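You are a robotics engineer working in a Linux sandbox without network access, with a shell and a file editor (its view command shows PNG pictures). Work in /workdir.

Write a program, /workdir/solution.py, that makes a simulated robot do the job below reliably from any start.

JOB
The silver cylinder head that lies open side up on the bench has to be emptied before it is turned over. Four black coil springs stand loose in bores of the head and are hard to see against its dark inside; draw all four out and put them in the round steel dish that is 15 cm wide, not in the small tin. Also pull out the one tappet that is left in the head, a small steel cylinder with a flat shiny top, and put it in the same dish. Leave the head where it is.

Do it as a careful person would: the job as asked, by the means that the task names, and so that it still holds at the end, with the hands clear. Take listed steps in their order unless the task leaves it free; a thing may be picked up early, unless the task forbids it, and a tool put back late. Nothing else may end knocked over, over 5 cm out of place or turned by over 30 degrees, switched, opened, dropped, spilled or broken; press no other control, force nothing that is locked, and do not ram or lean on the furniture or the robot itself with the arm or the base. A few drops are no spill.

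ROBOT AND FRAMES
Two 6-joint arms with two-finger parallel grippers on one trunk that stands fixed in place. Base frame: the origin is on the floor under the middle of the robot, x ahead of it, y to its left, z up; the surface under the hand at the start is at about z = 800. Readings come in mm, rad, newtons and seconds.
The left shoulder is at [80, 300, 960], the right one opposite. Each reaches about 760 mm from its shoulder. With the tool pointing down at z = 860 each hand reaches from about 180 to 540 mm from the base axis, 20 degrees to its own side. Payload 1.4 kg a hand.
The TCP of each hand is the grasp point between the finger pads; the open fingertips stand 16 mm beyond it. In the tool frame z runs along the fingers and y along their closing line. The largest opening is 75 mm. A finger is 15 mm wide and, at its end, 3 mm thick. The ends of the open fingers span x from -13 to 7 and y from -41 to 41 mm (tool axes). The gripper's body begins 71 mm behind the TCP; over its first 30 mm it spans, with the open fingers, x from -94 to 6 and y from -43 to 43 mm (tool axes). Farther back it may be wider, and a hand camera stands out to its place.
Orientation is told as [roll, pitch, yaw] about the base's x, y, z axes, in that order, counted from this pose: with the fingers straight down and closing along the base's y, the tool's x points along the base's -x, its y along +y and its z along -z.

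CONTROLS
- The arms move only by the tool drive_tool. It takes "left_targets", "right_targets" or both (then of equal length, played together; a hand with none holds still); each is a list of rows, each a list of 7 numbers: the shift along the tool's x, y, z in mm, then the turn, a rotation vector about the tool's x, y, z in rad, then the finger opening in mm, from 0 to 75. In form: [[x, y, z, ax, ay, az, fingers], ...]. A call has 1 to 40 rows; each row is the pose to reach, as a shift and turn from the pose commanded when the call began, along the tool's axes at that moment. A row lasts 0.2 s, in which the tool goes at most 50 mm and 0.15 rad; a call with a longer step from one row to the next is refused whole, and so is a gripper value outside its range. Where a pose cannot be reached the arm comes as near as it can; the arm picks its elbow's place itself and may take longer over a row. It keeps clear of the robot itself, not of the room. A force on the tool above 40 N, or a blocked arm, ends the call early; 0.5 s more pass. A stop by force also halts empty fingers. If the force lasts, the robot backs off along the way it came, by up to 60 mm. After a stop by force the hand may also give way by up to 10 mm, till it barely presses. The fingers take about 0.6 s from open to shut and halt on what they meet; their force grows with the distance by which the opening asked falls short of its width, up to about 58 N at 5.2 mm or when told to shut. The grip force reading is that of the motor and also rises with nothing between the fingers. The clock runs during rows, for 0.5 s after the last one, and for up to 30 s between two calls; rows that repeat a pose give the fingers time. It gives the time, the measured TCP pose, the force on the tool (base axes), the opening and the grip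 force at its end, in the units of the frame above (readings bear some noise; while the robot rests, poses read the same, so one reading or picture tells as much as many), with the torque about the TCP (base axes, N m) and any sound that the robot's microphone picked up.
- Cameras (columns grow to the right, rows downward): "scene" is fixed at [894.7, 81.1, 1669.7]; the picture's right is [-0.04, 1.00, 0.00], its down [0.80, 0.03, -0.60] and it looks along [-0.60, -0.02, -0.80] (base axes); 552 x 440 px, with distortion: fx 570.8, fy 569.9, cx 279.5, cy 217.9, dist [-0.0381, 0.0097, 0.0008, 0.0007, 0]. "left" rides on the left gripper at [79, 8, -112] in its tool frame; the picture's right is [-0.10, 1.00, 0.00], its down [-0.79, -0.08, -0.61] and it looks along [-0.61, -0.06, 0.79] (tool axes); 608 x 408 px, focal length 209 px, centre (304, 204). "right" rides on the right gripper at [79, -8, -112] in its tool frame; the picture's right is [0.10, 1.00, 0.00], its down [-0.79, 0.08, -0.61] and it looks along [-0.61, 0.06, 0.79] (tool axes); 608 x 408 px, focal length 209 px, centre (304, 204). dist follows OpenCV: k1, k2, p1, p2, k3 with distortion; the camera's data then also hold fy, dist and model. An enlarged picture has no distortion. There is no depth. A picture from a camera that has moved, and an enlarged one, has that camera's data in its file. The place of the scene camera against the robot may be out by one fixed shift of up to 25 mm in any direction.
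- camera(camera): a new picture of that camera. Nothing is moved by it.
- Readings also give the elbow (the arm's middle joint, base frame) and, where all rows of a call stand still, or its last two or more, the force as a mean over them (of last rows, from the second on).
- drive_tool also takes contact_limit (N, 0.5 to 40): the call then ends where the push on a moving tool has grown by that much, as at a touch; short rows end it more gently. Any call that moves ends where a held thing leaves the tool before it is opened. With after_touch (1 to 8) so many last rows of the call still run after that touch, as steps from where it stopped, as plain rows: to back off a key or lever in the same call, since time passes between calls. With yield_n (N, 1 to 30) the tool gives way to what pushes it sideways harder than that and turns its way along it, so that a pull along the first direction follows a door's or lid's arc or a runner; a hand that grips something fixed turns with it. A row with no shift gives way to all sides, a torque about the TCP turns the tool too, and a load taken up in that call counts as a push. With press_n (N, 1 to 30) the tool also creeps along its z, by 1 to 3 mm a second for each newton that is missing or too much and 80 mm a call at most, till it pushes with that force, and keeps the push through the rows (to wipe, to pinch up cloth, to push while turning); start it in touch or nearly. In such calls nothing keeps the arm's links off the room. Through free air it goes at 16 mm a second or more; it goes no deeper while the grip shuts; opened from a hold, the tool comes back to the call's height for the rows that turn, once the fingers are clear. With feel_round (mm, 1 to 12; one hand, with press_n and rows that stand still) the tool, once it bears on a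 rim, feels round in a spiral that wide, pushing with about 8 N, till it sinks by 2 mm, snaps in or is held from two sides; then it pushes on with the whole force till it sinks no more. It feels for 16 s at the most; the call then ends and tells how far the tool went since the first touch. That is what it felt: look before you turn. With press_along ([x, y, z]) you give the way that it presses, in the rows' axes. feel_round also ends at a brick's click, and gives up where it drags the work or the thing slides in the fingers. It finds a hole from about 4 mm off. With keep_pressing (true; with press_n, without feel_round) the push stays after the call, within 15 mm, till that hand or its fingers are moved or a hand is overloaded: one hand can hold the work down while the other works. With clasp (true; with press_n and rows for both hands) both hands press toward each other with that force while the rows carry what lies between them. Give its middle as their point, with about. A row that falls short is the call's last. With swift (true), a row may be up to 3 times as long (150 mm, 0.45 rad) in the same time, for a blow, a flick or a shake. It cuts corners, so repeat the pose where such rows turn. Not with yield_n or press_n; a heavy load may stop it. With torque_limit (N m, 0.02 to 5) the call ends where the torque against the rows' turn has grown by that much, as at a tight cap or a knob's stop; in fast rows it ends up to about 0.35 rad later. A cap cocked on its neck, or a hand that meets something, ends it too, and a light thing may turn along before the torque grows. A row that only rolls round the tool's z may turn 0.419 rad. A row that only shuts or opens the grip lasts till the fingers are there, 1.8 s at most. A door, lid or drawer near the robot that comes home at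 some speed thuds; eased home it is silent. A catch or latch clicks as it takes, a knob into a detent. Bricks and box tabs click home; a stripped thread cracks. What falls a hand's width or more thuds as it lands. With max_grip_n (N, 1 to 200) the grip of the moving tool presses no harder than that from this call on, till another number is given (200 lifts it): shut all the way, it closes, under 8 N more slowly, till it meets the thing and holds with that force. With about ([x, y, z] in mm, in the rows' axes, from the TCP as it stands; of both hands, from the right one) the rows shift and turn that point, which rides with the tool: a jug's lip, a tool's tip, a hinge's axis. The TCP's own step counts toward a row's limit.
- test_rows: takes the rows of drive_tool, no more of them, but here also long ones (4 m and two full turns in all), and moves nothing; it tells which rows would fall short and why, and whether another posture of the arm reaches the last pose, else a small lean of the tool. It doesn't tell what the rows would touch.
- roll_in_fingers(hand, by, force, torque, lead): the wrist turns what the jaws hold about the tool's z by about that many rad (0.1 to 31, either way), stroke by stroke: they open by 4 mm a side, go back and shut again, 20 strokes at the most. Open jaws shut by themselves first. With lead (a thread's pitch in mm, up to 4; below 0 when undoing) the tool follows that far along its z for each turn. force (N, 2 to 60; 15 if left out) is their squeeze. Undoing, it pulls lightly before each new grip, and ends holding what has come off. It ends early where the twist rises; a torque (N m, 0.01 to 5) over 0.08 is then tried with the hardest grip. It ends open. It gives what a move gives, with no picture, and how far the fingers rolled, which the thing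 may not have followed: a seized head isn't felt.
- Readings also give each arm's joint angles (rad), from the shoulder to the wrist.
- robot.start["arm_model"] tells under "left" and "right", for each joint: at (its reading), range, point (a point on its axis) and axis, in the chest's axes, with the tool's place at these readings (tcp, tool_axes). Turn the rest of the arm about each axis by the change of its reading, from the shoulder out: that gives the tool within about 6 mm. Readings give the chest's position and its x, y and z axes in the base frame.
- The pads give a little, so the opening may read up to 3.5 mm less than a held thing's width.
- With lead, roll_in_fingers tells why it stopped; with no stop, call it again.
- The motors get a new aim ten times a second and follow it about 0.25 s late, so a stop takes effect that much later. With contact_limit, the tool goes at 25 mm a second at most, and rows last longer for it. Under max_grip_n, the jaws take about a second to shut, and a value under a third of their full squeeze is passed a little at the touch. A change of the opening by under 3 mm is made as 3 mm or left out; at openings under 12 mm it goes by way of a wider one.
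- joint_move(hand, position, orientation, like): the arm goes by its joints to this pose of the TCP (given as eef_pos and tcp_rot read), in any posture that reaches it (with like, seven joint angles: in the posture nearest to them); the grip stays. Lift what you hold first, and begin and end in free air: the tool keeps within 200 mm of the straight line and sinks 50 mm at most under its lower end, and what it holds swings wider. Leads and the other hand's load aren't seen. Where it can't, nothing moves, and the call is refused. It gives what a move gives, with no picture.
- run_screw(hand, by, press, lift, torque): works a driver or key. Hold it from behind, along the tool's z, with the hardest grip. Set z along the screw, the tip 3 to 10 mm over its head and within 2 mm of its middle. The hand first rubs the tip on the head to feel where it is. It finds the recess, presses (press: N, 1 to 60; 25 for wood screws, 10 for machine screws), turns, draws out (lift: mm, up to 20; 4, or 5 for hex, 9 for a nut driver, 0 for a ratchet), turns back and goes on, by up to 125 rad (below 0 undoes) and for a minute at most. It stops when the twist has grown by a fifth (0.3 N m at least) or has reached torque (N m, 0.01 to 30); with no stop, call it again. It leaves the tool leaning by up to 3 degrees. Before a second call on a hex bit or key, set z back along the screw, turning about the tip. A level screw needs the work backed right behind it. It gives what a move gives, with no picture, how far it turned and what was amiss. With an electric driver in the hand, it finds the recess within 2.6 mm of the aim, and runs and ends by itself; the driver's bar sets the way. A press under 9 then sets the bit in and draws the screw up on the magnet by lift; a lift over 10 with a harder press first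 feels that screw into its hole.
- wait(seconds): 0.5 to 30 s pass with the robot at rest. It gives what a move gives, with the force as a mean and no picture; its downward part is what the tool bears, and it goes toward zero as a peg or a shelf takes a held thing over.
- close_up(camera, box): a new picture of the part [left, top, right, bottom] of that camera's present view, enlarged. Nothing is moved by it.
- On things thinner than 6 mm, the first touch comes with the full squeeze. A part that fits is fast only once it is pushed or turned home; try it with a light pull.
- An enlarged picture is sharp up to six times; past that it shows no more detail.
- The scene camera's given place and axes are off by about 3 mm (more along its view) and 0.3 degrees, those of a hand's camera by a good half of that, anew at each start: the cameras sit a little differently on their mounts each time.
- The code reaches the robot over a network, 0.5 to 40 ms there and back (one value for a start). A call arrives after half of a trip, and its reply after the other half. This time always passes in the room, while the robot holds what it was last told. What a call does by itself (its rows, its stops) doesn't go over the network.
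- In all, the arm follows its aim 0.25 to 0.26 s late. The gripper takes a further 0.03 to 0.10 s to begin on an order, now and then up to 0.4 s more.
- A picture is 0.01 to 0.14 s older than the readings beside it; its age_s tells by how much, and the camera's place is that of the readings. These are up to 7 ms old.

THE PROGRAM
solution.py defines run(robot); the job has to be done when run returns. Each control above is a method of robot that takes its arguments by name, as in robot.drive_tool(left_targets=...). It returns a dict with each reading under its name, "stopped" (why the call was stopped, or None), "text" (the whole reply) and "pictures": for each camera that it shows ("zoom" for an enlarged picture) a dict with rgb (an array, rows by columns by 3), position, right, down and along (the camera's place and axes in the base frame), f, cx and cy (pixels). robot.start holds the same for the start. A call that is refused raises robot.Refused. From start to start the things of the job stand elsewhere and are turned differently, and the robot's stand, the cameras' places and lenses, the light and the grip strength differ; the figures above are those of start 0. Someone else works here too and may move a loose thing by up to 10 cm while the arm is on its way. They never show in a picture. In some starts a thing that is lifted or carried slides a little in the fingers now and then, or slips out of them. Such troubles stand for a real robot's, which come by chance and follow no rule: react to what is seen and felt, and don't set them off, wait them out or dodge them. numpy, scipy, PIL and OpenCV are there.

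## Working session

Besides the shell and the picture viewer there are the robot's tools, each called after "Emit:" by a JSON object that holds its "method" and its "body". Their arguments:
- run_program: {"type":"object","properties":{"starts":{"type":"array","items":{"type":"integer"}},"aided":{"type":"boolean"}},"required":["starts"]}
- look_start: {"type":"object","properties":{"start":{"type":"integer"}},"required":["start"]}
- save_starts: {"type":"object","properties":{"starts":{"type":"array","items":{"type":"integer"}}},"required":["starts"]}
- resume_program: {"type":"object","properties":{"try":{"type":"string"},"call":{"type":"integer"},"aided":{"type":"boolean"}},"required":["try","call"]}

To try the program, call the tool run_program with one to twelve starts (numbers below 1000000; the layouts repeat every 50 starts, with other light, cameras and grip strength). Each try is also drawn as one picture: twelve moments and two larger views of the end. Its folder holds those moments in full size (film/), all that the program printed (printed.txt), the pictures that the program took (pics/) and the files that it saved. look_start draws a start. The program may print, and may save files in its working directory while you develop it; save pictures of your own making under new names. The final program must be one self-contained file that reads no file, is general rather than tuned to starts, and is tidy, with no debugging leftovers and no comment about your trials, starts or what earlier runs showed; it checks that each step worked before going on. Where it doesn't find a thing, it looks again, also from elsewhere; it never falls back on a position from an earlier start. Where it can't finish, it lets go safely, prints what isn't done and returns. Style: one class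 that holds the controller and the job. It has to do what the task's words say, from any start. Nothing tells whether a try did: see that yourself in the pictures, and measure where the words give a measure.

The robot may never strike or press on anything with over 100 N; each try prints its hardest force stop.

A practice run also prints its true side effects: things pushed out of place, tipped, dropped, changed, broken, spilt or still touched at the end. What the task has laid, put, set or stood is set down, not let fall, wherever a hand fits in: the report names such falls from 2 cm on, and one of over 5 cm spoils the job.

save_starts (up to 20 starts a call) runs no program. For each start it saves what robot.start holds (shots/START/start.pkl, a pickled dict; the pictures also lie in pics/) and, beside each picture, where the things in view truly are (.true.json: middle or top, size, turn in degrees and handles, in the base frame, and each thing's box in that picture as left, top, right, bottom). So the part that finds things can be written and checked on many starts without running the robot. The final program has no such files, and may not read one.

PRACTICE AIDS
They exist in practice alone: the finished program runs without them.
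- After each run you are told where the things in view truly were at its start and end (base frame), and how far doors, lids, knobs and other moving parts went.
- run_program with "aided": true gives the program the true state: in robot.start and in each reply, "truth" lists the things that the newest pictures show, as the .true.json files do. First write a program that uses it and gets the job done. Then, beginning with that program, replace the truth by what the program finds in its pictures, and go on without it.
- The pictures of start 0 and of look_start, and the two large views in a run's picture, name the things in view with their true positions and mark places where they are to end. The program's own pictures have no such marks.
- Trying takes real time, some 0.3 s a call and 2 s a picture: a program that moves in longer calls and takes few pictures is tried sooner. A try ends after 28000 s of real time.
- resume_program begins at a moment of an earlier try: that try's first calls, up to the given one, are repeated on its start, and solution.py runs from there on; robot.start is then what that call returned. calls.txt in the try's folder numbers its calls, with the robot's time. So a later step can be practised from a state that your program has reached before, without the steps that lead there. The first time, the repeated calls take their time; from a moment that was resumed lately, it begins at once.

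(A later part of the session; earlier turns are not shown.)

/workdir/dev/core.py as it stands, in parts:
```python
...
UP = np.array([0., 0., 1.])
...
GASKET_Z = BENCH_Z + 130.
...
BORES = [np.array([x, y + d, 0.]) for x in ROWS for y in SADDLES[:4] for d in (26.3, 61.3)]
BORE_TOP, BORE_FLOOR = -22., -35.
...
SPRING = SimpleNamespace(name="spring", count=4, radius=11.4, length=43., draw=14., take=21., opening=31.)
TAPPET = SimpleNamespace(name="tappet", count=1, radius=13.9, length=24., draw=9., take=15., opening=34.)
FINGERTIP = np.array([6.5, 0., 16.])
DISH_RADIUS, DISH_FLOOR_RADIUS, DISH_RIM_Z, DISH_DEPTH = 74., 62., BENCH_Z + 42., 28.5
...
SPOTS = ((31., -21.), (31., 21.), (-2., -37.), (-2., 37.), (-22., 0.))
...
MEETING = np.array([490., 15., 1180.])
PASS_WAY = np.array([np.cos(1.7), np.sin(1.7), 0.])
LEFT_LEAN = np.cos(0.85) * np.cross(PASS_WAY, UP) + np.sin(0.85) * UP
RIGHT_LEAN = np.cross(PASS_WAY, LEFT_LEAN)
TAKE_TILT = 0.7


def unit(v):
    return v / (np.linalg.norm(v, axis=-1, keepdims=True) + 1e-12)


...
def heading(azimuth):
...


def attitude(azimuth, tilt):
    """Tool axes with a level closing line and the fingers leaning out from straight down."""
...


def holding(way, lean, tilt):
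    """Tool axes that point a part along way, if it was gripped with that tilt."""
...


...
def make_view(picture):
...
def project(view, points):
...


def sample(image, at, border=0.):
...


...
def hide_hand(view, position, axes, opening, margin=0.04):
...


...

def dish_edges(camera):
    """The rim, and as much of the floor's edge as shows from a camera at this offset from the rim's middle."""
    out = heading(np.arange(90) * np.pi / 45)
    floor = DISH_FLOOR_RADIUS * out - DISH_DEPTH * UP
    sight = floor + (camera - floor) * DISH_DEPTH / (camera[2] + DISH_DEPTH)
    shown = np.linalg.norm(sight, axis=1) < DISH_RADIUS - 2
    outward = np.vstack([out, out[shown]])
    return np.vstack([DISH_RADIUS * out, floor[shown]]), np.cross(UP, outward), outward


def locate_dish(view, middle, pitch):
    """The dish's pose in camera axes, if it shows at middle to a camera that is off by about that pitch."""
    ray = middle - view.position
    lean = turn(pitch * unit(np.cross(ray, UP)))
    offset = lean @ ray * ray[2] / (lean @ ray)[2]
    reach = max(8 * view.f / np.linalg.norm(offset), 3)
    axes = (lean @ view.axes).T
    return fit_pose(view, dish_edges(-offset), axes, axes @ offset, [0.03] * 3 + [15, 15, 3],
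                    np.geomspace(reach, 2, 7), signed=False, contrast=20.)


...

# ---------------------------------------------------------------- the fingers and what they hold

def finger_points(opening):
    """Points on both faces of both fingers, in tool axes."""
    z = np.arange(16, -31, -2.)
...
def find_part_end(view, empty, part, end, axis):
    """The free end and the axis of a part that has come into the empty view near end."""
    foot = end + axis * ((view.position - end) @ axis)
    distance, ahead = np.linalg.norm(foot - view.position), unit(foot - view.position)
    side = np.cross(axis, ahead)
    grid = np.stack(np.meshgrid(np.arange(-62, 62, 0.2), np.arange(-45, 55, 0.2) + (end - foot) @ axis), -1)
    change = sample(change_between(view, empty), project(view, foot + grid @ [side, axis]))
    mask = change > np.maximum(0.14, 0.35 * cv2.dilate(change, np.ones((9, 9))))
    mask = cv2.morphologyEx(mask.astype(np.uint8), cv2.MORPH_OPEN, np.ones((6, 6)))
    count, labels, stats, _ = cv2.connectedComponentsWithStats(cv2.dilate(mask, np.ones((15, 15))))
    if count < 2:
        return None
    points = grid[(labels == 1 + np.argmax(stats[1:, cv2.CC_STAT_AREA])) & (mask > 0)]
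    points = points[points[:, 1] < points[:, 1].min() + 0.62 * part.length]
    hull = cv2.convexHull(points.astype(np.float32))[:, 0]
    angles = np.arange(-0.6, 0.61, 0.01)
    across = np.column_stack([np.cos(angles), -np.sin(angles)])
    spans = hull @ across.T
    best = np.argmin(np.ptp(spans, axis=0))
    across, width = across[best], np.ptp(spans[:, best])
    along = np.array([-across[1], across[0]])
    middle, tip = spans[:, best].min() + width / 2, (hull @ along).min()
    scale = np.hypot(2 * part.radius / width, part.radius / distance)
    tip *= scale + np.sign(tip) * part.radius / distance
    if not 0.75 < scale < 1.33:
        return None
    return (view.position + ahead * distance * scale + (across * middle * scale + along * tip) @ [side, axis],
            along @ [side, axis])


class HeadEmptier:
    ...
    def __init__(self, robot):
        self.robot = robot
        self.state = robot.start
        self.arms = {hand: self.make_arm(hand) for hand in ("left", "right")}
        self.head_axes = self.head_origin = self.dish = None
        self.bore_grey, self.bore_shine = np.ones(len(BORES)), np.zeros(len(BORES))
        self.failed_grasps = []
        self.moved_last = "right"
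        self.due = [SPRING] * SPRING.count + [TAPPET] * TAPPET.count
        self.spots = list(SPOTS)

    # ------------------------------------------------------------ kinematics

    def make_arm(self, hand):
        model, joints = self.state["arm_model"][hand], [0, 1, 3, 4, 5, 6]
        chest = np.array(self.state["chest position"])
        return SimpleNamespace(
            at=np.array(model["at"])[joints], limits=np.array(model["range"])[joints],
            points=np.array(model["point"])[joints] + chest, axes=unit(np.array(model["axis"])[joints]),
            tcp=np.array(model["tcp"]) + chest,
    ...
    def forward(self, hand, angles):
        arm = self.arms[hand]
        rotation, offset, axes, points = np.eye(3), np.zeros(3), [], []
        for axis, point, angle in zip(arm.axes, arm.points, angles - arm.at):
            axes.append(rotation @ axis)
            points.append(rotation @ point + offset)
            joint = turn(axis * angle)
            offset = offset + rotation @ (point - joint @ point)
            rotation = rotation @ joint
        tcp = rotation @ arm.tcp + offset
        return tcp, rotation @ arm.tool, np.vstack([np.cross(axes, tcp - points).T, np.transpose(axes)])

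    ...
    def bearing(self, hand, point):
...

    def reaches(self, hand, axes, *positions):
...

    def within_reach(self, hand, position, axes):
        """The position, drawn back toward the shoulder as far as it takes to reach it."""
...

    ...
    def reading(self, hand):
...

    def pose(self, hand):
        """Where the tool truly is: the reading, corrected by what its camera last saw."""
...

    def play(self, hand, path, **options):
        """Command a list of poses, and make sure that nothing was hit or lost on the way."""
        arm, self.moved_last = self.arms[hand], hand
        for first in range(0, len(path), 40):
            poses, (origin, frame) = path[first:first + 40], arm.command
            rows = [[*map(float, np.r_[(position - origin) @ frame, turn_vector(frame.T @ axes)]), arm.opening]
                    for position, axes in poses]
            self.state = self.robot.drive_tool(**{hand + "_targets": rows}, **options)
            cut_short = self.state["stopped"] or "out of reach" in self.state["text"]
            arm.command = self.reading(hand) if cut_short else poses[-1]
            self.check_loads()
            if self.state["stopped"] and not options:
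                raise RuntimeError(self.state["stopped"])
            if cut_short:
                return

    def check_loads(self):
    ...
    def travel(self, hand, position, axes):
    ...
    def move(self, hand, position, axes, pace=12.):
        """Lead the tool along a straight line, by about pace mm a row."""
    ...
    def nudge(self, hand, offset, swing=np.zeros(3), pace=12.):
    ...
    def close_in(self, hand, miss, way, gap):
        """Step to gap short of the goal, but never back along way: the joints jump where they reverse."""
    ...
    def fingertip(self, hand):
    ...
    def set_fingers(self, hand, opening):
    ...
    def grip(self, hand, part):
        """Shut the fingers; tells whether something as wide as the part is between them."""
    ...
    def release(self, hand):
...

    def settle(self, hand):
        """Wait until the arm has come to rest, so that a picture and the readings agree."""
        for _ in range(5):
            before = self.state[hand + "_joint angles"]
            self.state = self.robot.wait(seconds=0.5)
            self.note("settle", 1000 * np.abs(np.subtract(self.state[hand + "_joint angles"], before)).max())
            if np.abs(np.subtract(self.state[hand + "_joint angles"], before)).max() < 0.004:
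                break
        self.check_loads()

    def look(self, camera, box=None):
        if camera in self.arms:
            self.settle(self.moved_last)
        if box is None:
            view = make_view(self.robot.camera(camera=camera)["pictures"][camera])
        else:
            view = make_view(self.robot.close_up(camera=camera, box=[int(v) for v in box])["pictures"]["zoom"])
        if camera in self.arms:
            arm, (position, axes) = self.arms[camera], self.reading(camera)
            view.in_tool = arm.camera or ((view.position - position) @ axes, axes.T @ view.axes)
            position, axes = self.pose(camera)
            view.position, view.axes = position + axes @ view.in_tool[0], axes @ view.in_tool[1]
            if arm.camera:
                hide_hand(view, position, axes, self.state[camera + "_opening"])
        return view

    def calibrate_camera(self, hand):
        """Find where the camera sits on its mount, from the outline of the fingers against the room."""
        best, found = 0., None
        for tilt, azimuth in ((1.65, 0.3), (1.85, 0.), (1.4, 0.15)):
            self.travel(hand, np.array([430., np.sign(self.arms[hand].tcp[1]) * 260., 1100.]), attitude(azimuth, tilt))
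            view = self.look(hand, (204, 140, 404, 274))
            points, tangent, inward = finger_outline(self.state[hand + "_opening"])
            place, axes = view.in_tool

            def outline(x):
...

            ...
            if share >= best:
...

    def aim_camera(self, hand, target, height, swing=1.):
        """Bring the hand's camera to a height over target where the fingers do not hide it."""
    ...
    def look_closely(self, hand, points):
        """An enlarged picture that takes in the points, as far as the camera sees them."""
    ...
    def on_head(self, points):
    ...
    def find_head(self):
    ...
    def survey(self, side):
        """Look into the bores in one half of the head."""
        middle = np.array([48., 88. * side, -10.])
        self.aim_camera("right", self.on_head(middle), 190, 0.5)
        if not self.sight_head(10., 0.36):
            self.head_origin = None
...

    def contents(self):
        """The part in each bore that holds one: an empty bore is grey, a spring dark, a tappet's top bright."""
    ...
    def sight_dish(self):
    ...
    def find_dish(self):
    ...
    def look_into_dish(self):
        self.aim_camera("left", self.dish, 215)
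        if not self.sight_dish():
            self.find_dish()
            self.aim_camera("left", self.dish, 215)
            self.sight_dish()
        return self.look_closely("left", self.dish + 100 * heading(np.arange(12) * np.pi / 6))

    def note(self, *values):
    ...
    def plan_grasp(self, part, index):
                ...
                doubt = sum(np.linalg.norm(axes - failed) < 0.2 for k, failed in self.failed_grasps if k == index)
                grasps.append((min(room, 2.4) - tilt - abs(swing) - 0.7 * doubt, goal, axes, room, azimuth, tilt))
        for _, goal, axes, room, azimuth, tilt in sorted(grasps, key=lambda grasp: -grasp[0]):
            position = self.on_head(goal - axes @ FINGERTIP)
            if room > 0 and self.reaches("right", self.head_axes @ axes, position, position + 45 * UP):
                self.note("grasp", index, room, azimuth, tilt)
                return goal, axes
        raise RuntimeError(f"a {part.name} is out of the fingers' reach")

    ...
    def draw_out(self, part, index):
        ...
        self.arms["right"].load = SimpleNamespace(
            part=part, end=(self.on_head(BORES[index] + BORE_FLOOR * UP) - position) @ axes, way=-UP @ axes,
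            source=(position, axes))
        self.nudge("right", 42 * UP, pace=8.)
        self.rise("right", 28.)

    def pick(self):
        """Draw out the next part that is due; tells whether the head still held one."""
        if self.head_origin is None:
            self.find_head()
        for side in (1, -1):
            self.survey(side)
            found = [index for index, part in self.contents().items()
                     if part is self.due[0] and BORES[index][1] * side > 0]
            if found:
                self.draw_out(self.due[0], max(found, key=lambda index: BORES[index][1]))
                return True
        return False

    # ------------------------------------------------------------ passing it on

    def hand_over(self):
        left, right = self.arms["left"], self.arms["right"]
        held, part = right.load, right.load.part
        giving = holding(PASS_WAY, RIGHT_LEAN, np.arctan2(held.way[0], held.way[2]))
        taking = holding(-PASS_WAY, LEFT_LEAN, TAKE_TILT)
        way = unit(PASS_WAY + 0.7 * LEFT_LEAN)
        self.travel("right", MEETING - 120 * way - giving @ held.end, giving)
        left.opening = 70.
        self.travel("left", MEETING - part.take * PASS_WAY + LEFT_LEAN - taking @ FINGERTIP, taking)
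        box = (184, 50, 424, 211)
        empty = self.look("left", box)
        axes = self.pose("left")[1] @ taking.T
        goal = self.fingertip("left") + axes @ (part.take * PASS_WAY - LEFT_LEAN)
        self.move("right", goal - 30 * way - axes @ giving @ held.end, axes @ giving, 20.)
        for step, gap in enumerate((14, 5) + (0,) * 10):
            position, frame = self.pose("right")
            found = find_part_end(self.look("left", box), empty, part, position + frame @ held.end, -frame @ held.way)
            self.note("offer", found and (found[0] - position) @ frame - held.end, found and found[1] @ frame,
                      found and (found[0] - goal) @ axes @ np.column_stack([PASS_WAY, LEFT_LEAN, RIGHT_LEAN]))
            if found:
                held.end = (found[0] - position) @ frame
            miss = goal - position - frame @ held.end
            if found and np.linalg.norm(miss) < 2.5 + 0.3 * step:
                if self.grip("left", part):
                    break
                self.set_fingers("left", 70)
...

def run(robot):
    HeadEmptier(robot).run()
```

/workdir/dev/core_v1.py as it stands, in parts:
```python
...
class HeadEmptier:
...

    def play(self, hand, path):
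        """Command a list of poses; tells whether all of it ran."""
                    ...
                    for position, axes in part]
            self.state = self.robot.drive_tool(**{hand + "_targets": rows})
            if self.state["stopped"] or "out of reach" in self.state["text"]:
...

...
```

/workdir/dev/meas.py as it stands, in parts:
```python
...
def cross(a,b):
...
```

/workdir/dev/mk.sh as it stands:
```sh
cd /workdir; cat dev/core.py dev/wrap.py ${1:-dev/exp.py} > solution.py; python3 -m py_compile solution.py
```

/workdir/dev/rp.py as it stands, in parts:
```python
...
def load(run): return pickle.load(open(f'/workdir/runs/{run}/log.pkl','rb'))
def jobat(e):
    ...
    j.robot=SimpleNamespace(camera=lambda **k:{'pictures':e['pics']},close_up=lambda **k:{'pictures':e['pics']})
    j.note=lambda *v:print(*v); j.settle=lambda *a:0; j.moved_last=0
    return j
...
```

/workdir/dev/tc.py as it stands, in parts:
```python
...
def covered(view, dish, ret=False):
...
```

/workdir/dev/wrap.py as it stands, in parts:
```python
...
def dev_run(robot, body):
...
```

View /workdir/dev/v.png

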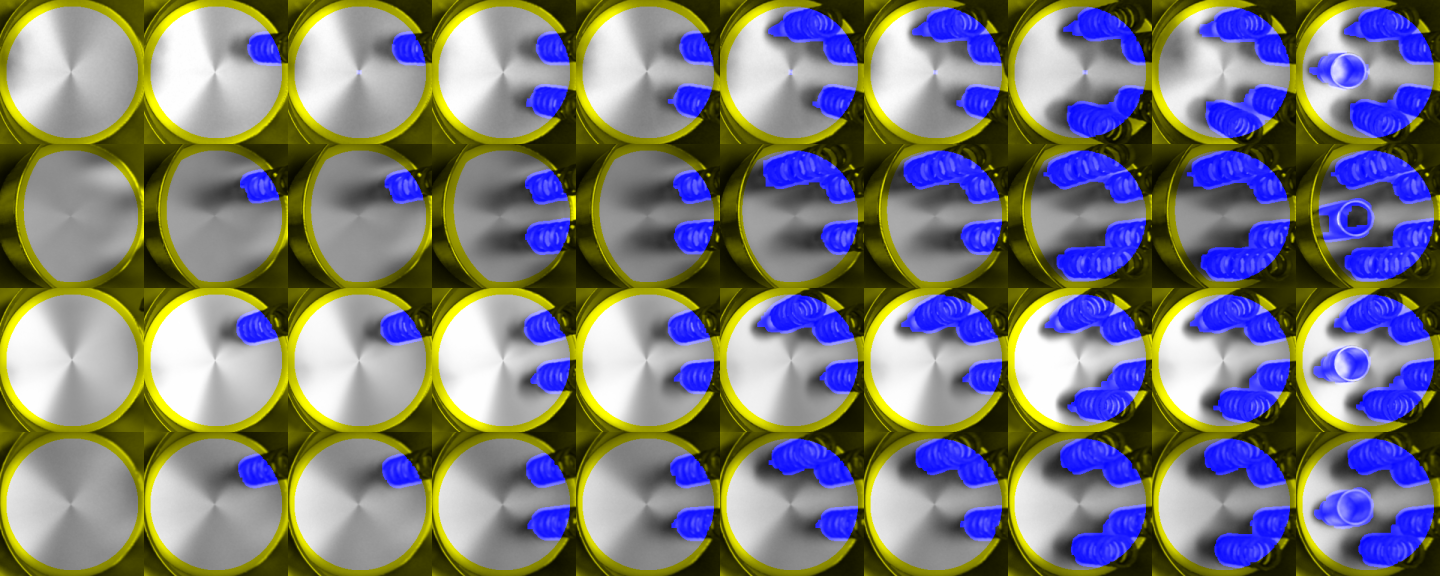

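```bash
cd /workdir/dev; cp core.py core_v2.py; python3 - <<'E'
s=open('core.py').read()
def rep(old,new):
    global s
    assert s.count(old)==1,(s.count(old),old)
    s=s.replace(old,new)
def between(a,b): return s[s.index(a):s.index(b)]

rep('''TAKE_TILT = 0.7
''','''TAKE_TILT = 0.7
PASS_BOX = (179, 53, 429, 221)

REST = {"left": np.array([430., 260., 1100.]), "right": np.array([430., -260., 1100.])}
MOST_SETBACKS = 9
''')
rep('''

# ---------------------------------------------------------------- the fingers and what they hold
''','''

def covered_area(view, dish):
    """How many square mm of the dish's smooth floor are hidden by things with sharp detail."""
    plan = np.stack(np.meshgrid(*[np.arange(-60, 60, 0.5)] * 2, [-DISH_DEPTH]), -1)[:, :, 0]
    floor = np.log(sample(view.grey, project(view, dish + plan)) + 20)
    sharp = np.abs(cv2.GaussianBlur(floor, (0, 0), 1) - cv2.GaussianBlur(floor, (0, 0), 3)) > 0.05
    sharp &= clear_of_rim(plan, view.position - dish, 7)
    sharp &= np.linalg.norm(plan[..., :2], axis=2) < DISH_FLOOR_RADIUS - 7
    filled = cv2.morphologyEx(sharp.astype(np.uint8), cv2.MORPH_CLOSE, np.ones((13, 13)))
    return cv2.morphologyEx(filled, cv2.MORPH_OPEN, np.ones((7, 7))).sum() / 4


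# ---------------------------------------------------------------- the fingers and what they hold
''')
rep(between('def dish_edges','def locate_dish'),'''def clear_of_rim(floor, camera, margin):
    """Which points of the floor show to a camera; both are given from the rim's middle."""
    sight = floor + (camera - floor) * DISH_DEPTH / (camera[2] + DISH_DEPTH)
    return np.linalg.norm(sight, axis=-1) < DISH_RADIUS - margin


def dish_edges(camera):
    """The rim, and as much of the floor's edge as shows from a camera at this offset from the rim's middle."""
    out = heading(np.arange(90) * np.pi / 45)
    floor = DISH_FLOOR_RADIUS * out - DISH_DEPTH * UP
    shown = clear_of_rim(floor, camera, 2)
    outward = np.vstack([out, out[shown]])
    return np.vstack([DISH_RADIUS * out, floor[shown]]), np.cross(UP, outward), outward


''')
rep('''"""The free end and the axis of a part''','''"""The middle of the free end of a part''')
rep('''    return (view.position + ahead * distance * scale + (across * middle * scale + along * tip) @ [side, axis],
            along @ [side, axis])
''','''    return view.position + ahead * distance * scale + (across * middle * scale + along * tip) @ [side, axis]
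''')
rep(between('        self.failed_grasps = []','    # ------------------------------------------------------------ kinematics'),'''        self.failed_grasps = []
        self.moved_last = "right"
        self.hands_offset = np.zeros(3)
        self.due = [SPRING] * SPRING.count + [TAPPET] * TAPPET.count
        self.sent, self.stood, self.covered = None, 0, 0.
        self.setbacks = 0

''')
rep('def play(self, hand, path, **options):','def play(self, hand, path):')
rep('''{hand + "_targets": rows}, **options)''','''{hand + "_targets": rows})''')
rep('''if self.state["stopped"] and not options:''','''if self.state["stopped"]:''')
rep('''    def settle(self, hand):
        """Wait until the arm has come to rest, so that a picture and the readings agree."""
        for _ in range(5):
            before = self.state[hand + "_joint angles"]
            self.state = self.robot.wait(seconds=0.5)
            self.note("settle", 1000 * np.abs(np.subtract(self.state[hand + "_joint angles"], before)).max())
            if np.abs(np.subtract(self.state[hand + "_joint angles"], before)).max() < 0.004:
                break
        self.check_loads()
''','''    def settle(self):
        """Wait until the arms have come to rest, so that a picture and the readings agree."""
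        def angles():
            return np.array([self.state[hand + "_joint angles"] for hand in self.arms])

        for _ in range(5):
            before = angles()
            self.state = self.robot.wait(seconds=0.5)
            if np.abs(angles() - before).max() < 0.004:
                break
        self.check_loads()
''')
rep('''        self.moved_last = "right"
''','')
rep('''arm, self.moved_last = self.arms[hand], hand''','arm = self.arms[hand]')
rep(between('    def look(self, camera','    def calibrate_camera'),'''    def look(self, hand, box=None):
        self.settle()
        if box is None:
            view = make_view(self.robot.camera(camera=hand)["pictures"][hand])
        else:
            view = make_view(self.robot.close_up(camera=hand, box=[int(v) for v in box])["pictures"]["zoom"])
        arm, (position, axes) = self.arms[hand], self.reading(hand)
        view.in_tool = arm.camera or ((view.position - position) @ axes, axes.T @ view.axes)
        position, axes = self.pose(hand)
        view.position, view.axes = position + axes @ view.in_tool[0], axes @ view.in_tool[1]
        if arm.camera:
            hide_hand(view, position, axes, self.state[hand + "_opening"])
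        return view

''')
rep('''self.travel(hand, np.array([430., np.sign(self.arms[hand].tcp[1]) * 260., 1100.]), attitude(azimuth, tilt))''','''self.travel(hand, REST[hand], attitude(azimuth, tilt))''')
rep('''        middle = np.array([48., 88. * side, -10.])
        self.aim_camera("right", self.on_head(middle), 190, 0.5)
''','''        middle = np.array([48., 88. * side, -10.])
        self.aim_camera("right", self.on_head(middle - [15 * (self.setbacks % 3), 0, 0]), 190, 0.5)
''')
rep('''        self.aim_camera("left", self.dish, 215)
        if not self.sight_dish():
            self.find_dish()
            self.aim_camera("left", self.dish, 215)
            self.sight_dish()
        return self.look_closely("left", self.dish + 100 * heading(np.arange(12) * np.pi / 6))
''','''        """Find the dish from close by, and measure how much of its floor is covered."""
        for _ in range(3):
            aimed_at = self.dish
            self.aim_camera("left", aimed_at, 215)
            if not self.sight_dish():
                self.find_dish()
            elif np.linalg.norm(self.dish - aimed_at) < 30:
                view = self.look_closely("left", self.dish + 100 * heading(np.arange(12) * np.pi / 6))
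                self.covered = covered_area(view, self.dish)
                self.note("covered", self.covered)
                return
        raise RuntimeError("the dish does not show clearly")
''')
rep('''                grasps.append((min(room, 2.4) - tilt - abs(swing) - 0.7 * doubt, goal, axes, room, azimuth, tilt))
        for _, goal, axes, room, azimuth, tilt in sorted(grasps, key=lambda grasp: -grasp[0]):
            position = self.on_head(goal - axes @ FINGERTIP)
            if room > 0 and self.reaches("right", self.head_axes @ axes, position, position + 45 * UP):
                self.note("grasp", index, room, azimuth, tilt)
''','''                if room > 0:
                    grasps.append((min(room, 2.4) - tilt - abs(swing) - 0.7 * doubt, goal, axes))
        for _, goal, axes in sorted(grasps, key=lambda grasp: -grasp[0]):
            position = self.on_head(goal - axes @ FINGERTIP)
            if self.reaches("right", self.head_axes @ axes, position, position + 45 * UP):
                self.note("grasp", index, _, np.arccos(-axes[2, 2]))
''')
rep('''            part=part, end=(self.on_head(BORES[index] + BORE_FLOOR * UP) - position) @ axes, way=-UP @ axes,
            source=(position, axes))
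''','''            part=part, end=(self.on_head(BORES[index] + BORE_FLOOR * UP) - position) @ axes, way=-UP @ axes,
            place=(position, axes))
''')
rep(between('    def pick(self):','def run(robot):'),'''    def pick(self):
        """Draw out the next part that is due and still in the head."""
        if self.head_origin is None:
            self.find_head()
        for part in (SPRING, TAPPET):
            for side in (1, -1) if part in self.due else ():
                self.survey(side)
                found = [index for index, held in self.contents().items()
                         if held is part and BORES[index][1] * side > 0]
                if found:
                    return self.draw_out(part, max(found, key=lambda index: BORES[index][1]))
        raise RuntimeError(f"no {self.due[0].name} is to be seen")

    # ------------------------------------------------------------ passing it on

    def offer(self, goal, giving, way, empty):
        """Lead the part's free end to the goal between the left fingers; tells whether they have got it."""
        held, offset, unseen = self.arms["right"].load, self.hands_offset, 0
        self.move("right", goal - offset - 30 * way - giving @ held.end, giving, 20.)
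        for step, gap in enumerate((14, 5) + (0,) * 11):
            view, (position, axes) = self.look("left", PASS_BOX), self.pose("right")
            end = position + axes @ held.end
            seen = find_part_end(view, empty, held.part, end + offset, -axes @ held.way)
            self.note("offer", seen is not None and seen - end, seen is not None and (seen - goal) @ np.column_stack([PASS_WAY, LEFT_LEAN, RIGHT_LEAN]))
            if seen is None:
                unseen, gap = unseen + 1, 14
            else:
                offset = seen - end
            if unseen > 2:
                break
            miss = goal - end - offset
            if seen is not None and np.linalg.norm(miss) < 2.5 + 0.3 * step:
                if self.grip("left", held.part):
                    self.hands_offset = offset
                    return True
                self.set_fingers("left", 70)
            self.close_in("right", miss, way, max(gap, 0.8 * np.linalg.norm(np.cross(miss, way)) - 3))
        return False

    def hand_over(self):
        left, right = self.arms["left"], self.arms["right"]
        held, part = right.load, right.load.part
        giving = holding(PASS_WAY, RIGHT_LEAN, np.arctan2(held.way[0], held.way[2]))
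        taking = holding(-PASS_WAY, LEFT_LEAN, TAKE_TILT)
        way = unit(PASS_WAY + 0.7 * LEFT_LEAN)
        self.travel("right", MEETING - 120 * way - giving @ held.end, giving)
        left.opening = 70.
        self.travel("left", MEETING - part.take * PASS_WAY + LEFT_LEAN - taking @ FINGERTIP, taking)
        empty = self.look("left", PASS_BOX)
        axes = self.pose("left")[1] @ taking.T
        goal = self.fingertip("left") + axes @ (part.take * PASS_WAY - LEFT_LEAN)
        try:
            if not self.offer(goal, axes @ giving, way, empty):
                raise RuntimeError(f"the left hand could not take the {part.name} over")
            self.note("take", self.state["left_opening"], self.state["right_opening"])
            left.load, right.load, self.sent = SimpleNamespace(part=part), None, part
        finally:
            self.set_fingers(*("right", 2 * part.radius + 22) if left.load else ("left", 70))
            self.nudge("right", -70 * PASS_WAY)

    # ------------------------------------------------------------ setting it down

    def plan_setting(self, part):
        """The fingertip's goal, as an offset from the dish, and the tool's axes for the next spot."""
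        azimuth = self.bearing("left", self.dish)
        distance = np.linalg.norm((self.dish - self.arms["left"].points[0])[:2])
        outward, across = SPOTS[self.stood % len(SPOTS)]
        goal = ((outward - np.clip(distance - 660, 0, 14)) * heading(azimuth) + across * heading(azimuth + np.pi / 2)
                + (part.length - part.take - DISH_DEPTH - 1) * UP)
        for tilt in np.arange(TAKE_TILT, 1.25, 0.03):
            axes = attitude(azimuth, tilt)
            position = self.dish + goal - axes @ FINGERTIP
            if self.reaches("left", axes, position, position + 60 * UP):
                self.note("spot", self.dish + goal, tilt)
                break
        return goal, axes

    def set_down(self):
        self.look_into_dish()
        goal, axes = self.plan_setting(self.sent)
        seen_at = self.dish
        self.travel("left", self.within_reach("left", self.dish + goal + 75 * UP - axes @ FINGERTIP, axes), axes)
        if not self.sight_dish() or np.linalg.norm(self.dish - seen_at) > 20:
            raise RuntimeError("the dish is not where it was")
        for gap in (30, 8, 0, 0):
            self.close_in("left", self.dish + goal - self.fingertip("left"), -UP, gap)
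            miss = self.dish + goal - self.fingertip("left")
            self.note("lower", -miss, self.state["left_ft_force"])
            if gap == 0 and miss[2] > -2.5:
                break
        if np.linalg.norm(miss) > 12:
            raise RuntimeError(f"the {self.sent.name} does not get down to the dish's floor")
        self.stood += 1
        self.release("left")
        self.nudge("left", 60 * UP, pace=10.)

    def check_dish(self):
        """Count the part that has left the left hand, if it shows in the dish."""
        before = self.covered
        self.look_into_dish()
        part, self.sent = self.sent, None
        if self.covered < before + 250:
            raise RuntimeError(f"a {part.name} has not arrived in the dish")
        self.due.remove(part)

    # ------------------------------------------------------------ the job

    def prepare(self):
        for hand in ("right", "left"):
            if not self.arms[hand].camera:
                self.nudge(hand, np.array([-20., 0., 90.]), pace=25.)
                self.calibrate_camera(hand)
        self.find_dish()

    def next_step(self):
        if self.dish is None:
            return self.prepare
        if self.sent:
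            return self.set_down if self.arms["left"].load else self.check_dish
        return self.hand_over if self.arms["right"].load else self.pick

    def withdraw(self):
        """Lift both hands clear of the work and bring them to rest."""
        for hand in ("right", "left"):
            rise = GASKET_Z + 50 - self.fingertip(hand)[2]
            if rise > 10:
                self.nudge(hand, min(rise, 35) * UP, pace=10.)
                self.rise(hand, max(rise - 35, 0))
            self.travel(hand, REST[hand], attitude(0., 0.9))

    def let_go(self):
        """Put what a hand still holds back into its bore, or down where the dish was last seen."""
        for hand, arm in self.arms.items():
            if arm.load:
                if hand == "left":
                    goal, axes = self.plan_setting(arm.load.part)
                    arm.load.place = self.within_reach(hand, self.dish + goal - axes @ FINGERTIP, axes), axes
                position, axes = arm.load.place
                self.travel(hand, self.within_reach(hand, position + 75 * UP, axes), axes)
                self.move(hand, position + 30 * UP, axes)
                for gap in (10, 0):
                    self.close_in(hand, position - self.pose(hand)[0], -UP, gap)
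                arm.load, opening = None, arm.load.part.opening
                self.set_fingers(hand, opening)

    def attempt(self, step):
        try:
            step()
            return True
        except (RuntimeError, self.robot.Refused) as trouble:
            print("Setback:", trouble)
            self.note("TROUBLE", trouble)
            return False

    def run(self):
        while self.due and self.setbacks < MOST_SETBACKS:
            if not self.attempt(self.next_step()):
                self.setbacks += 1
                self.attempt(self.withdraw)
        self.attempt(self.let_go)
        self.attempt(self.withdraw)
        missing = ", ".join(part.name for part in self.due)
        print(f"Not done. Not seen in the dish: {missing}." if missing else "Done: all five parts are in the dish.")


''')
open('core.py','w').write(s)
E
sed -i 's/j.moved_last=0/j.setbacks=0/' rp.py
cat > rep.py <<'E'
import sys,glob,re,numpy as np
for f in sorted(glob.glob(f'/workdir/runs/{sys.argv[1]}_*/notes.txt')):
    L=open(f).read().split('\n'); print(f.split('/')[-2],end=': ')
    num=lambda l:[float(x) for x in re.findall(r'-?\d+\.?\d*',l.split(' ',3)[3])]
    G=np.array([num(l) for l in L if re.match(r'\d+ t=\S+ grip ',l)]); 
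    O=[num(L[i-1])[-3:] for i,l in enumerate(L) if re.match(r'\d+ t=\S+ take ',l) and ' offer ' in L[i-1]]
    C=[num(l)[0] for l in L if re.match(r'\d+ t=\S+ covered ',l)]
    print('grips',len(G),np.abs(G[:,1:]).max(0) if len(G) else '','offers',sum(' offer ' in l for l in L),'None',sum(' offer False' in l for l in L),np.abs(O).max(0) if O else '','cov',np.diff(C)[::2].astype(int))
    for l in L:
        if re.search('TROUBLE|TEXT|no head|no dish|Error|LOOSE',l) and 'heard: pop' not in l: print('    ',l[:150])
E
cat > exp.py <<'E'
def run(robot):
    def body(j):
        att = j.attempt
        def attempt(step):
            ok = att(step)
            if not ok:
                for c in ('scene', 'left', 'right'): j.robot.camera(camera=c)
            return ok
        j.attempt = attempt
        j.run()
    dev_run(robot, body)
E
bash mk.sh; python3 -m pyflakes core.py 2>&1 | head
```

```text
python3.13: No module named pyflakes
```

Emit:
{"method": "run_program", "body": {"starts": [58,101,102,106], "aided": true}}

```text
start 58: the program ran to its end; ended at 529 s after 352 calls; force stops 0; side effects: none; picture: runs/017_start58/film.png
truly, at the start (base frame, mm): valve spring middle [533.0, -246.0, 916.0], turned -90.0 degrees; spring dish top [473.0, 205.0, 814.0], turned -169.0 degrees; valve spring middle [533.0, -192.0, 916.0], turned -90.0 degrees; valve spring middle [533.0, -158.0, 916.0], turned -90.0 degrees; valve spring middle [533.0, -106.0, 916.0], turned -90.0 degrees; number one tappet middle [532.0, -71.0, 907.0], turned -90.0 degrees; spring dish middle [473.0, 205.0, 821.0], turned -169.0 degrees; twin-cam cylinder head middle [538.0, -220.0, 880.0], turned -90.0 degrees
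truly, at the end (base frame, mm): valve spring middle [476.0, 245.0, 835.0], turned 169.0 degrees; spring dish top [473.0, 205.0, 814.0], turned -169.0 degrees; valve spring middle [461.0, 167.0, 835.0], turned -174.0 degrees; valve spring middle [505.0, 222.0, 835.0], turned 160.0 degrees; valve spring middle [497.0, 176.0, 835.0], turned -171.0 degrees; number one tappet middle [451.0, 211.0, 826.0], turned -134.0 degrees; twin-cam cylinder head middle [538.0, -220.0, 880.0], turned -90.0 degrees; spring dish middle [473.0, 205.0, 821.0], turned -169.0 degrees
truly, parts that move: flywheel turns from 0 (shut) to 360 (open) degrees: -0 at the start, -0 to -0 on the way, -0 at the end
Done: all five parts are in the dish.

start 101: the program ran to its end; ended at 524 s after 328 calls; force stops 0; side effects: none; picture: runs/017_start101/film.png
truly, at the start (base frame, mm): valve spring middle [583.0, -196.0, 916.0], turned -90.0 degrees; spring dish top [597.0, 214.0, 814.0], turned 25.0 degrees; valve spring middle [583.0, -142.0, 916.0], turned -90.0 degrees; valve spring middle [583.0, -108.0, 916.0], turned -90.0 degrees; valve spring middle [583.0, -56.0, 916.0], turned -90.0 degrees; number one tappet middle [582.0, -21.0, 907.0], turned -90.0 degrees; spring dish middle [597.0, 214.0, 821.0], turned 25.0 degrees; twin-cam cylinder head middle [588.0, -170.0, 880.0], turned -90.0 degrees
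truly, at the end (base frame, mm): valve spring middle [603.0, 251.0, 835.0], turned -164.0 degrees; spring dish top [597.0, 214.0, 814.0], turned 25.0 degrees; valve spring middle [589.0, 177.0, 835.0], turned 176.0 degrees; valve spring middle [634.0, 231.0, 835.0], turned 171.0 degrees; valve spring middle [628.0, 189.0, 835.0], turned -172.0 degrees; number one tappet middle [571.0, 220.0, 826.0], turned -127.0 degrees; twin-cam cylinder head middle [588.0, -170.0, 880.0], turned -90.0 degrees; spring dish middle [597.0, 214.0, 821.0], turned 25.0 degrees
truly, parts that move: flywheel turns from 0 (shut) to 360 (open) degrees: -0 at the start, -0 to -0 on the way, -0 at the end
Done: all five parts are in the dish.

start 102: the program ran to its end; ended at 588 s after 393 calls; force stops 0; side effects: none; picture: runs/017_start102/film.png
truly, at the start (base frame, mm): valve spring middle [533.0, -246.0, 916.0], turned -90.0 degrees; spring dish top [531.0, 214.0, 814.0], turned -143.0 degrees; valve spring middle [533.0, -192.0, 916.0], turned -90.0 degrees; valve spring middle [533.0, -158.0, 916.0], turned -90.0 degrees; valve spring middle [533.0, -106.0, 916.0], turned -90.0 degrees; number one tappet middle [532.0, -71.0, 907.0], turned -90.0 degrees; spring dish middle [531.0, 214.0, 821.0], turned -143.0 degrees; twin-cam cylinder head middle [538.0, -220.0, 880.0], turned -90.0 degrees
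truly, at the end (base frame, mm): valve spring middle [537.0, 252.0, 835.0], turned -163.0 degrees; spring dish top [531.0, 214.0, 814.0], turned -143.0 degrees; valve spring middle [525.0, 175.0, 835.0], turned -173.0 degrees; valve spring middle [565.0, 232.0, 835.0], turned 171.0 degrees; valve spring middle [562.0, 187.0, 835.0], turned 171.0 degrees; number one tappet middle [505.0, 219.0, 826.0], turned -132.0 degrees; twin-cam cylinder head middle [538.0, -220.0, 880.0], turned -90.0 degrees; spring dish middle [531.0, 214.0, 821.0], turned -143.0 degrees
truly, parts that move: flywheel turns from 0 (shut) to 360 (open) degrees: -0 at the start, -0 to -0 on the way, -0 at the end
Setback: the left hand could not take the spring over
Done: all five parts are in the dish.

start 106: the program ran to its end; ended at 507 s after 339 calls; force stops 0; side effects: none; picture: runs/017_start106/film.png
truly, at the start (base frame, mm): valve spring middle [583.0, -146.0, 916.0], turned -90.0 degrees; spring dish top [702.0, 303.0, 814.0], turned -22.0 degrees; valve spring middle [583.0, -92.0, 916.0], turned -90.0 degrees; valve spring middle [583.0, -58.0, 916.0], turned -90.0 degrees; valve spring middle [583.0, -6.0, 916.0], turned -90.0 degrees; number one tappet middle [582.0, 29.0, 907.0], turned -90.0 degrees; twin-cam cylinder head middle [588.0, -120.0, 880.0], turned -90.0 degrees; spring dish middle [702.0, 303.0, 821.0], turned -22.0 degrees
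truly, at the end (base frame, mm): valve spring middle [705.0, 344.0, 835.0], turned -146.0 degrees; spring dish top [702.0, 303.0, 814.0], turned -22.0 degrees; valve spring middle [699.0, 265.0, 835.0], turned -159.0 degrees; valve spring middle [740.0, 327.0, 835.0], turned 179.0 degrees; valve spring middle [741.0, 280.0, 835.0], turned -155.0 degrees; number one tappet middle [677.0, 306.0, 826.0], turned -148.0 degrees; twin-cam cylinder head middle [588.0, -120.0, 880.0], turned -90.0 degrees; spring dish middle [702.0, 303.0, 821.0], turned -22.0 degrees
truly, parts that move: degreaser bottle trigger turns from 0 (shut) to 20 (open) degrees: -0 at the start, -0 to -0 on the way, -0 at the end; flywheel turns from 0 (shut) to 360 (open) degrees: -0 at the start, -0 to -0 on the way, -0 at the end
Done: all five parts are in the dish.
```

```bash
cd /workdir; python3 dev/rep.py 017; grep -n -B16 -A8 TROUBLE runs/017_start102/notes.txt | cut -c1-150
```

```text
017_start101: grips 5 [0.62 0.59 2.6 ] offers 20 None 0 [1.4 2.4 1.4] cov [ 678  678 1154 1078 1301]
017_start102: grips 5 [1.71 0.52 1.05] offers 37 None 0 [1.73 2.2  3.5 ] cov [ 670  764 1111 1057 1122]
     83 t=114.0 TROUBLE the left hand could not take the spring over
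017_start106: grips 5 [0.7 0.4 2.1] offers 23 None 0 [1.7 2.  1.5] cov [ 466  519 1109  953 1260]
017_start58: grips 5 [1.04 0.7  2.1 ] offers 26 None 0 [4.1  1.46 1.3 ] cov [ 792  885 1161 1168 1241]
15-32 t=59.2 down [0.11 0.22 0.57] [7.5 2.8 3. ]
16-33 t=59.9 down [-0.29 -0.18 -0.03] [10.3  4.   2.2]
17-34 t=61.0 grip 22.80 [-1.71 -0.52 -0.33]
18-44 t=85.7 offer [17.  -7.4 -4.2] [-34.7 -13.5  13.1]
19-47 t=88.6 offer [18.4 -8.2 -4.3] [-13.5  -9.7  10.2]
20-50 t=90.9 offer [17.3 -8.1 -5.8] [-4.1 -5.3  3.6]
21-53 t=92.9 offer [17.6 -7.8 -5.4] [ 0.2  4.4 -7. ]
22-56 t=95.0 offer [18.8 -8.  -3.9] [ 1.6  7.5 -7.1]
23-59 t=97.1 offer [17.6 -8.2 -5.5] [ 4.7  2.  -1. ]
24-62 t=99.0 offer [18.6 -8.1 -4.4] [ 4.7  3.5 -0.8]
25-65 t=100.8 offer [16.8 -7.7 -5.4] [5.2 0.7 1.8]
26-68 t=102.7 offer [16.2 -7.3 -5.7] [5.2 0.1 2. ]
27-71 t=104.5 offer [17.9 -6.2 -3.4] [4.9 5.  0.1]
28-74 t=106.4 offer [17.6 -6.6 -4.2] [5.  4.2 0.2]
29-77 t=108.3 offer [17.1 -6.9 -4.8] [5.1 3.6 0.2]
30-80 t=110.1 offer [17.2 -6.4 -4.3] [5.  4.2 0.1]
31:83 t=114.0 TROUBLE the left hand could not take the spring over
32-95 t=145.2 offer [17.5 -3.8 -6.6] [-32.9 -13.7  15.6]
33-98 t=148.0 offer [19.8 -5.1 -6.5] [-12.1 -10.8  13. ]
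34-101 t=150.3 offer [20.  -4.8 -6.6] [-5.5 -2.6  0.6]
35-104 t=152.3 offer [20.2 -4.9 -6.2] [-1.   1.7 -3.5]
36-107 t=154.2 offer [20.3 -4.6 -6. ] [-0.   2.1 -3.7]
37-110 t=156.0 offer [20.1 -4.8 -6.1] [ 1.6  2.4 -3.2]
38-113 t=157.9 offer [20.  -5.1 -6.4] [ 1.73  1.1  -1.63]
39-114 t=159.4 take 21.70 21.30
```

```bash
cd /workdir/dev; python3 - <<'E'
s=open('core.py').read()
def rep(old,new):
    global s
    assert s.count(old)==1,(s.count(old),old)
    s=s.replace(old,new)
def between(a,b): return s[s.index(a):s.index(b)]
rep(between('        for step, gap in enumerate((14, 5) + (0,) * 11):','    def hand_over(self):'),'''        for step in range(18):
            view, (position, axes) = self.look("left", PASS_BOX), self.pose("right")
            end = position + axes @ held.end
            seen = find_part_end(view, empty, held.part, end + offset, -axes @ held.way)
            self.note("offer", seen is not None and seen - end, seen is not None and (seen - goal) @ np.column_stack([PASS_WAY, LEFT_LEAN, RIGHT_LEAN]))
            if seen is None:
                unseen += 1
                if unseen > 2:
                    break
                self.close_in("right", goal - end - offset, way, 18)
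                continue
            offset, miss = seen - end, goal - seen
            if np.linalg.norm(miss) < min(2.5 + 0.3 * step, 5.5):
                if self.grip("left", held.part):
                    self.hands_offset = offset
                    return True
                self.set_fingers("left", 70)
            ahead, aside = miss @ way, np.linalg.norm(np.cross(miss, way))
            if ahead < -4.5:
                self.nudge("right", miss - 22 * way, pace=7.)
            else:
                self.close_in("right", miss, way, max(0.5 * ahead - 4, 0.8 * aside - 3, 0))
        return False

''')
open('core.py','w').write(s)
E
cat > exp_drop.py <<'E'
def run(robot):
    def body(j):
        heights = [20, 0, 26, 0, 33, 0, 42, 0, 20, 0]
        att, nudge = j.attempt, j.nudge
        def attempt(step):
            ok = att(step)
            if not ok:
                for c in ('scene', 'left', 'right'): j.robot.camera(camera=c)
            return ok
        def nudge2(hand, offset, *a, **k):
            if hand == 'right' and np.allclose(offset, 42 * UP) and heights:
                h = heights.pop(0)
                if h:
                    z = j.fingertip('right')[2]
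                    nudge(hand, h * UP, pace=8.)
                    j.note('DROP', h, j.fingertip('right')[2] - z)
                    j.set_fingers('right', j.arms['right'].load.part.opening)
                    j.set_fingers('right', 0)
                    return
            nudge(hand, offset, *a, **k)
        j.attempt, j.nudge = attempt, nudge2
        j.run()
    dev_run(robot, body)
E
bash mk.sh dev/exp_drop.py
```

```text
(no output)
```

Emit:
{"method": "run_program", "body": {"starts": [103,104,107], "aided": true}}

```text
start 103: the program ran to its end; ended at 744 s after 525 calls; force stops 0; side effects: none; picture: runs/018_start103/film.png
truly, at the start (base frame, mm): valve spring middle [533.0, -196.0, 916.0], turned -90.0 degrees; spring dish top [497.0, 199.0, 814.0], turned -34.0 degrees; valve spring middle [533.0, -142.0, 916.0], turned -90.0 degrees; valve spring middle [533.0, -108.0, 916.0], turned -90.0 degrees; valve spring middle [533.0, -56.0, 916.0], turned -90.0 degrees; number one tappet middle [532.0, -21.0, 907.0], turned -90.0 degrees; spring dish middle [497.0, 199.0, 821.0], turned -34.0 degrees; twin-cam cylinder head middle [538.0, -170.0, 880.0], turned -90.0 degrees
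truly, at the end (base frame, mm): valve spring middle [508.0, 237.0, 835.0], turned -166.0 degrees; spring dish top [497.0, 199.0, 814.0], turned -34.0 degrees; valve spring middle [487.0, 162.0, 835.0], turned -179.0 degrees; valve spring middle [534.0, 213.0, 835.0], turned -149.0 degrees; valve spring middle [525.0, 170.0, 835.0], turned -170.0 degrees; number one tappet middle [475.0, 205.0, 826.0], turned -135.0 degrees; spring dish middle [497.0, 199.0, 821.0], turned -34.0 degrees; twin-cam cylinder head middle [538.0, -170.0, 880.0], turned -90.0 degrees
truly, parts that move: flywheel turns from 0 (shut) to 360 (open) degrees: -0 at the start, -0 to -0 on the way, -0 at the end
Setback: a spring slipped out of the right hand
Setback: a spring slipped out of the right hand
Setback: a spring slipped out of the right hand
Setback: a spring slipped out of the right hand
Setback: a spring slipped out of the right hand
Setback: a spring slipped out of the right hand
Done: all five parts are in the dish.

start 104: the program ran to its end; ended at 461 s after 353 calls; force stops 0; side effects: none; picture: runs/018_start104/film.png
truly, at the start (base frame, mm): valve spring middle [533.0, -196.0, 916.0], turned -90.0 degrees; spring dish top [601.0, 281.0, 814.0], turned 20.0 degrees; valve spring middle [533.0, -142.0, 916.0], turned -90.0 degrees; valve spring middle [533.0, -108.0, 916.0], turned -90.0 degrees; valve spring middle [533.0, -56.0, 916.0], turned -90.0 degrees; number one tappet middle [532.0, -21.0, 907.0], turned -90.0 degrees; spring dish middle [601.0, 281.0, 821.0], turned 20.0 degrees; twin-cam cylinder head middle [538.0, -170.0, 880.0], turned -90.0 degrees
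truly, at the end (base frame, mm): valve spring middle [533.0, -196.0, 916.0], turned -90.0 degrees; spring dish top [601.0, 281.0, 814.0], turned 20.0 degrees; valve spring middle [533.0, -142.0, 916.0], turned -90.0 degrees; valve spring middle [541.0, -107.0, 919.0], turned -79.0 degrees; valve spring middle [630.0, 258.0, 835.0], turned -167.0 degrees; number one tappet middle [532.0, -21.0, 907.0], turned -90.0 degrees; twin-cam cylinder head middle [538.0, -170.0, 880.0], turned -90.0 degrees; spring dish middle [601.0, 281.0, 821.0], turned 20.0 degrees
Setback: a spring slipped out of the right hand
Setback: a spring slipped out of the right hand
Setback: the fingers did not get hold of a spring
Setback: the fingers did not get hold of a spring
Setback: the fingers did not get hold of a spring
Setback: the fingers did not get hold of a spring
Setback: the fingers did not get hold of a spring
Setback: the fingers did not get hold of a spring
Setback: the fingers did not get hold of a spring
Not done. Not seen in the dish: spring, spring, spring, tappet.

start 107: the program ran to its end; ended at 723 s after 500 calls; force stops 0; side effects: none; picture: runs/018_start107/film.png
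truly, at the start (base frame, mm): valve spring middle [533.0, -246.0, 916.0], turned -90.0 degrees; spring dish top [536.0, 162.0, 814.0], turned -65.0 degrees; valve spring middle [533.0, -192.0, 916.0], turned -90.0 degrees; valve spring middle [533.0, -158.0, 916.0], turned -90.0 degrees; valve spring middle [533.0, -106.0, 916.0], turned -90.0 degrees; number one tappet middle [532.0, -71.0, 907.0], turned -90.0 degrees; spring dish middle [536.0, 162.0, 821.0], turned -65.0 degrees; twin-cam cylinder head middle [538.0, -220.0, 880.0], turned -90.0 degrees
truly, at the end (base frame, mm): valve spring middle [549.0, 199.0, 835.0], turned -169.0 degrees; spring dish top [536.0, 162.0, 814.0], turned -65.0 degrees; valve spring middle [525.0, 125.0, 835.0], turned -178.0 degrees; valve spring middle [574.0, 174.0, 835.0], turned 152.0 degrees; valve spring middle [560.0, 132.0, 835.0], turned -178.0 degrees; number one tappet middle [517.0, 168.0, 826.0], turned -139.0 degrees; twin-cam cylinder head middle [538.0, -220.0, 880.0], turned -90.0 degrees; spring dish middle [536.0, 162.0, 821.0], turned -65.0 degrees
truly, parts that move: flywheel turns from 0 (shut) to 360 (open) degrees: -0 at the start, -0 to -0 on the way, -0 at the end
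Setback: a spring slipped out of the right hand
Setback: a spring slipped out of the right hand
Setback: a spring slipped out of the right hand
Setback: a spring slipped out of the right hand
Setback: a tappet slipped out of the right hand
Done: all five parts are in the dish.
```

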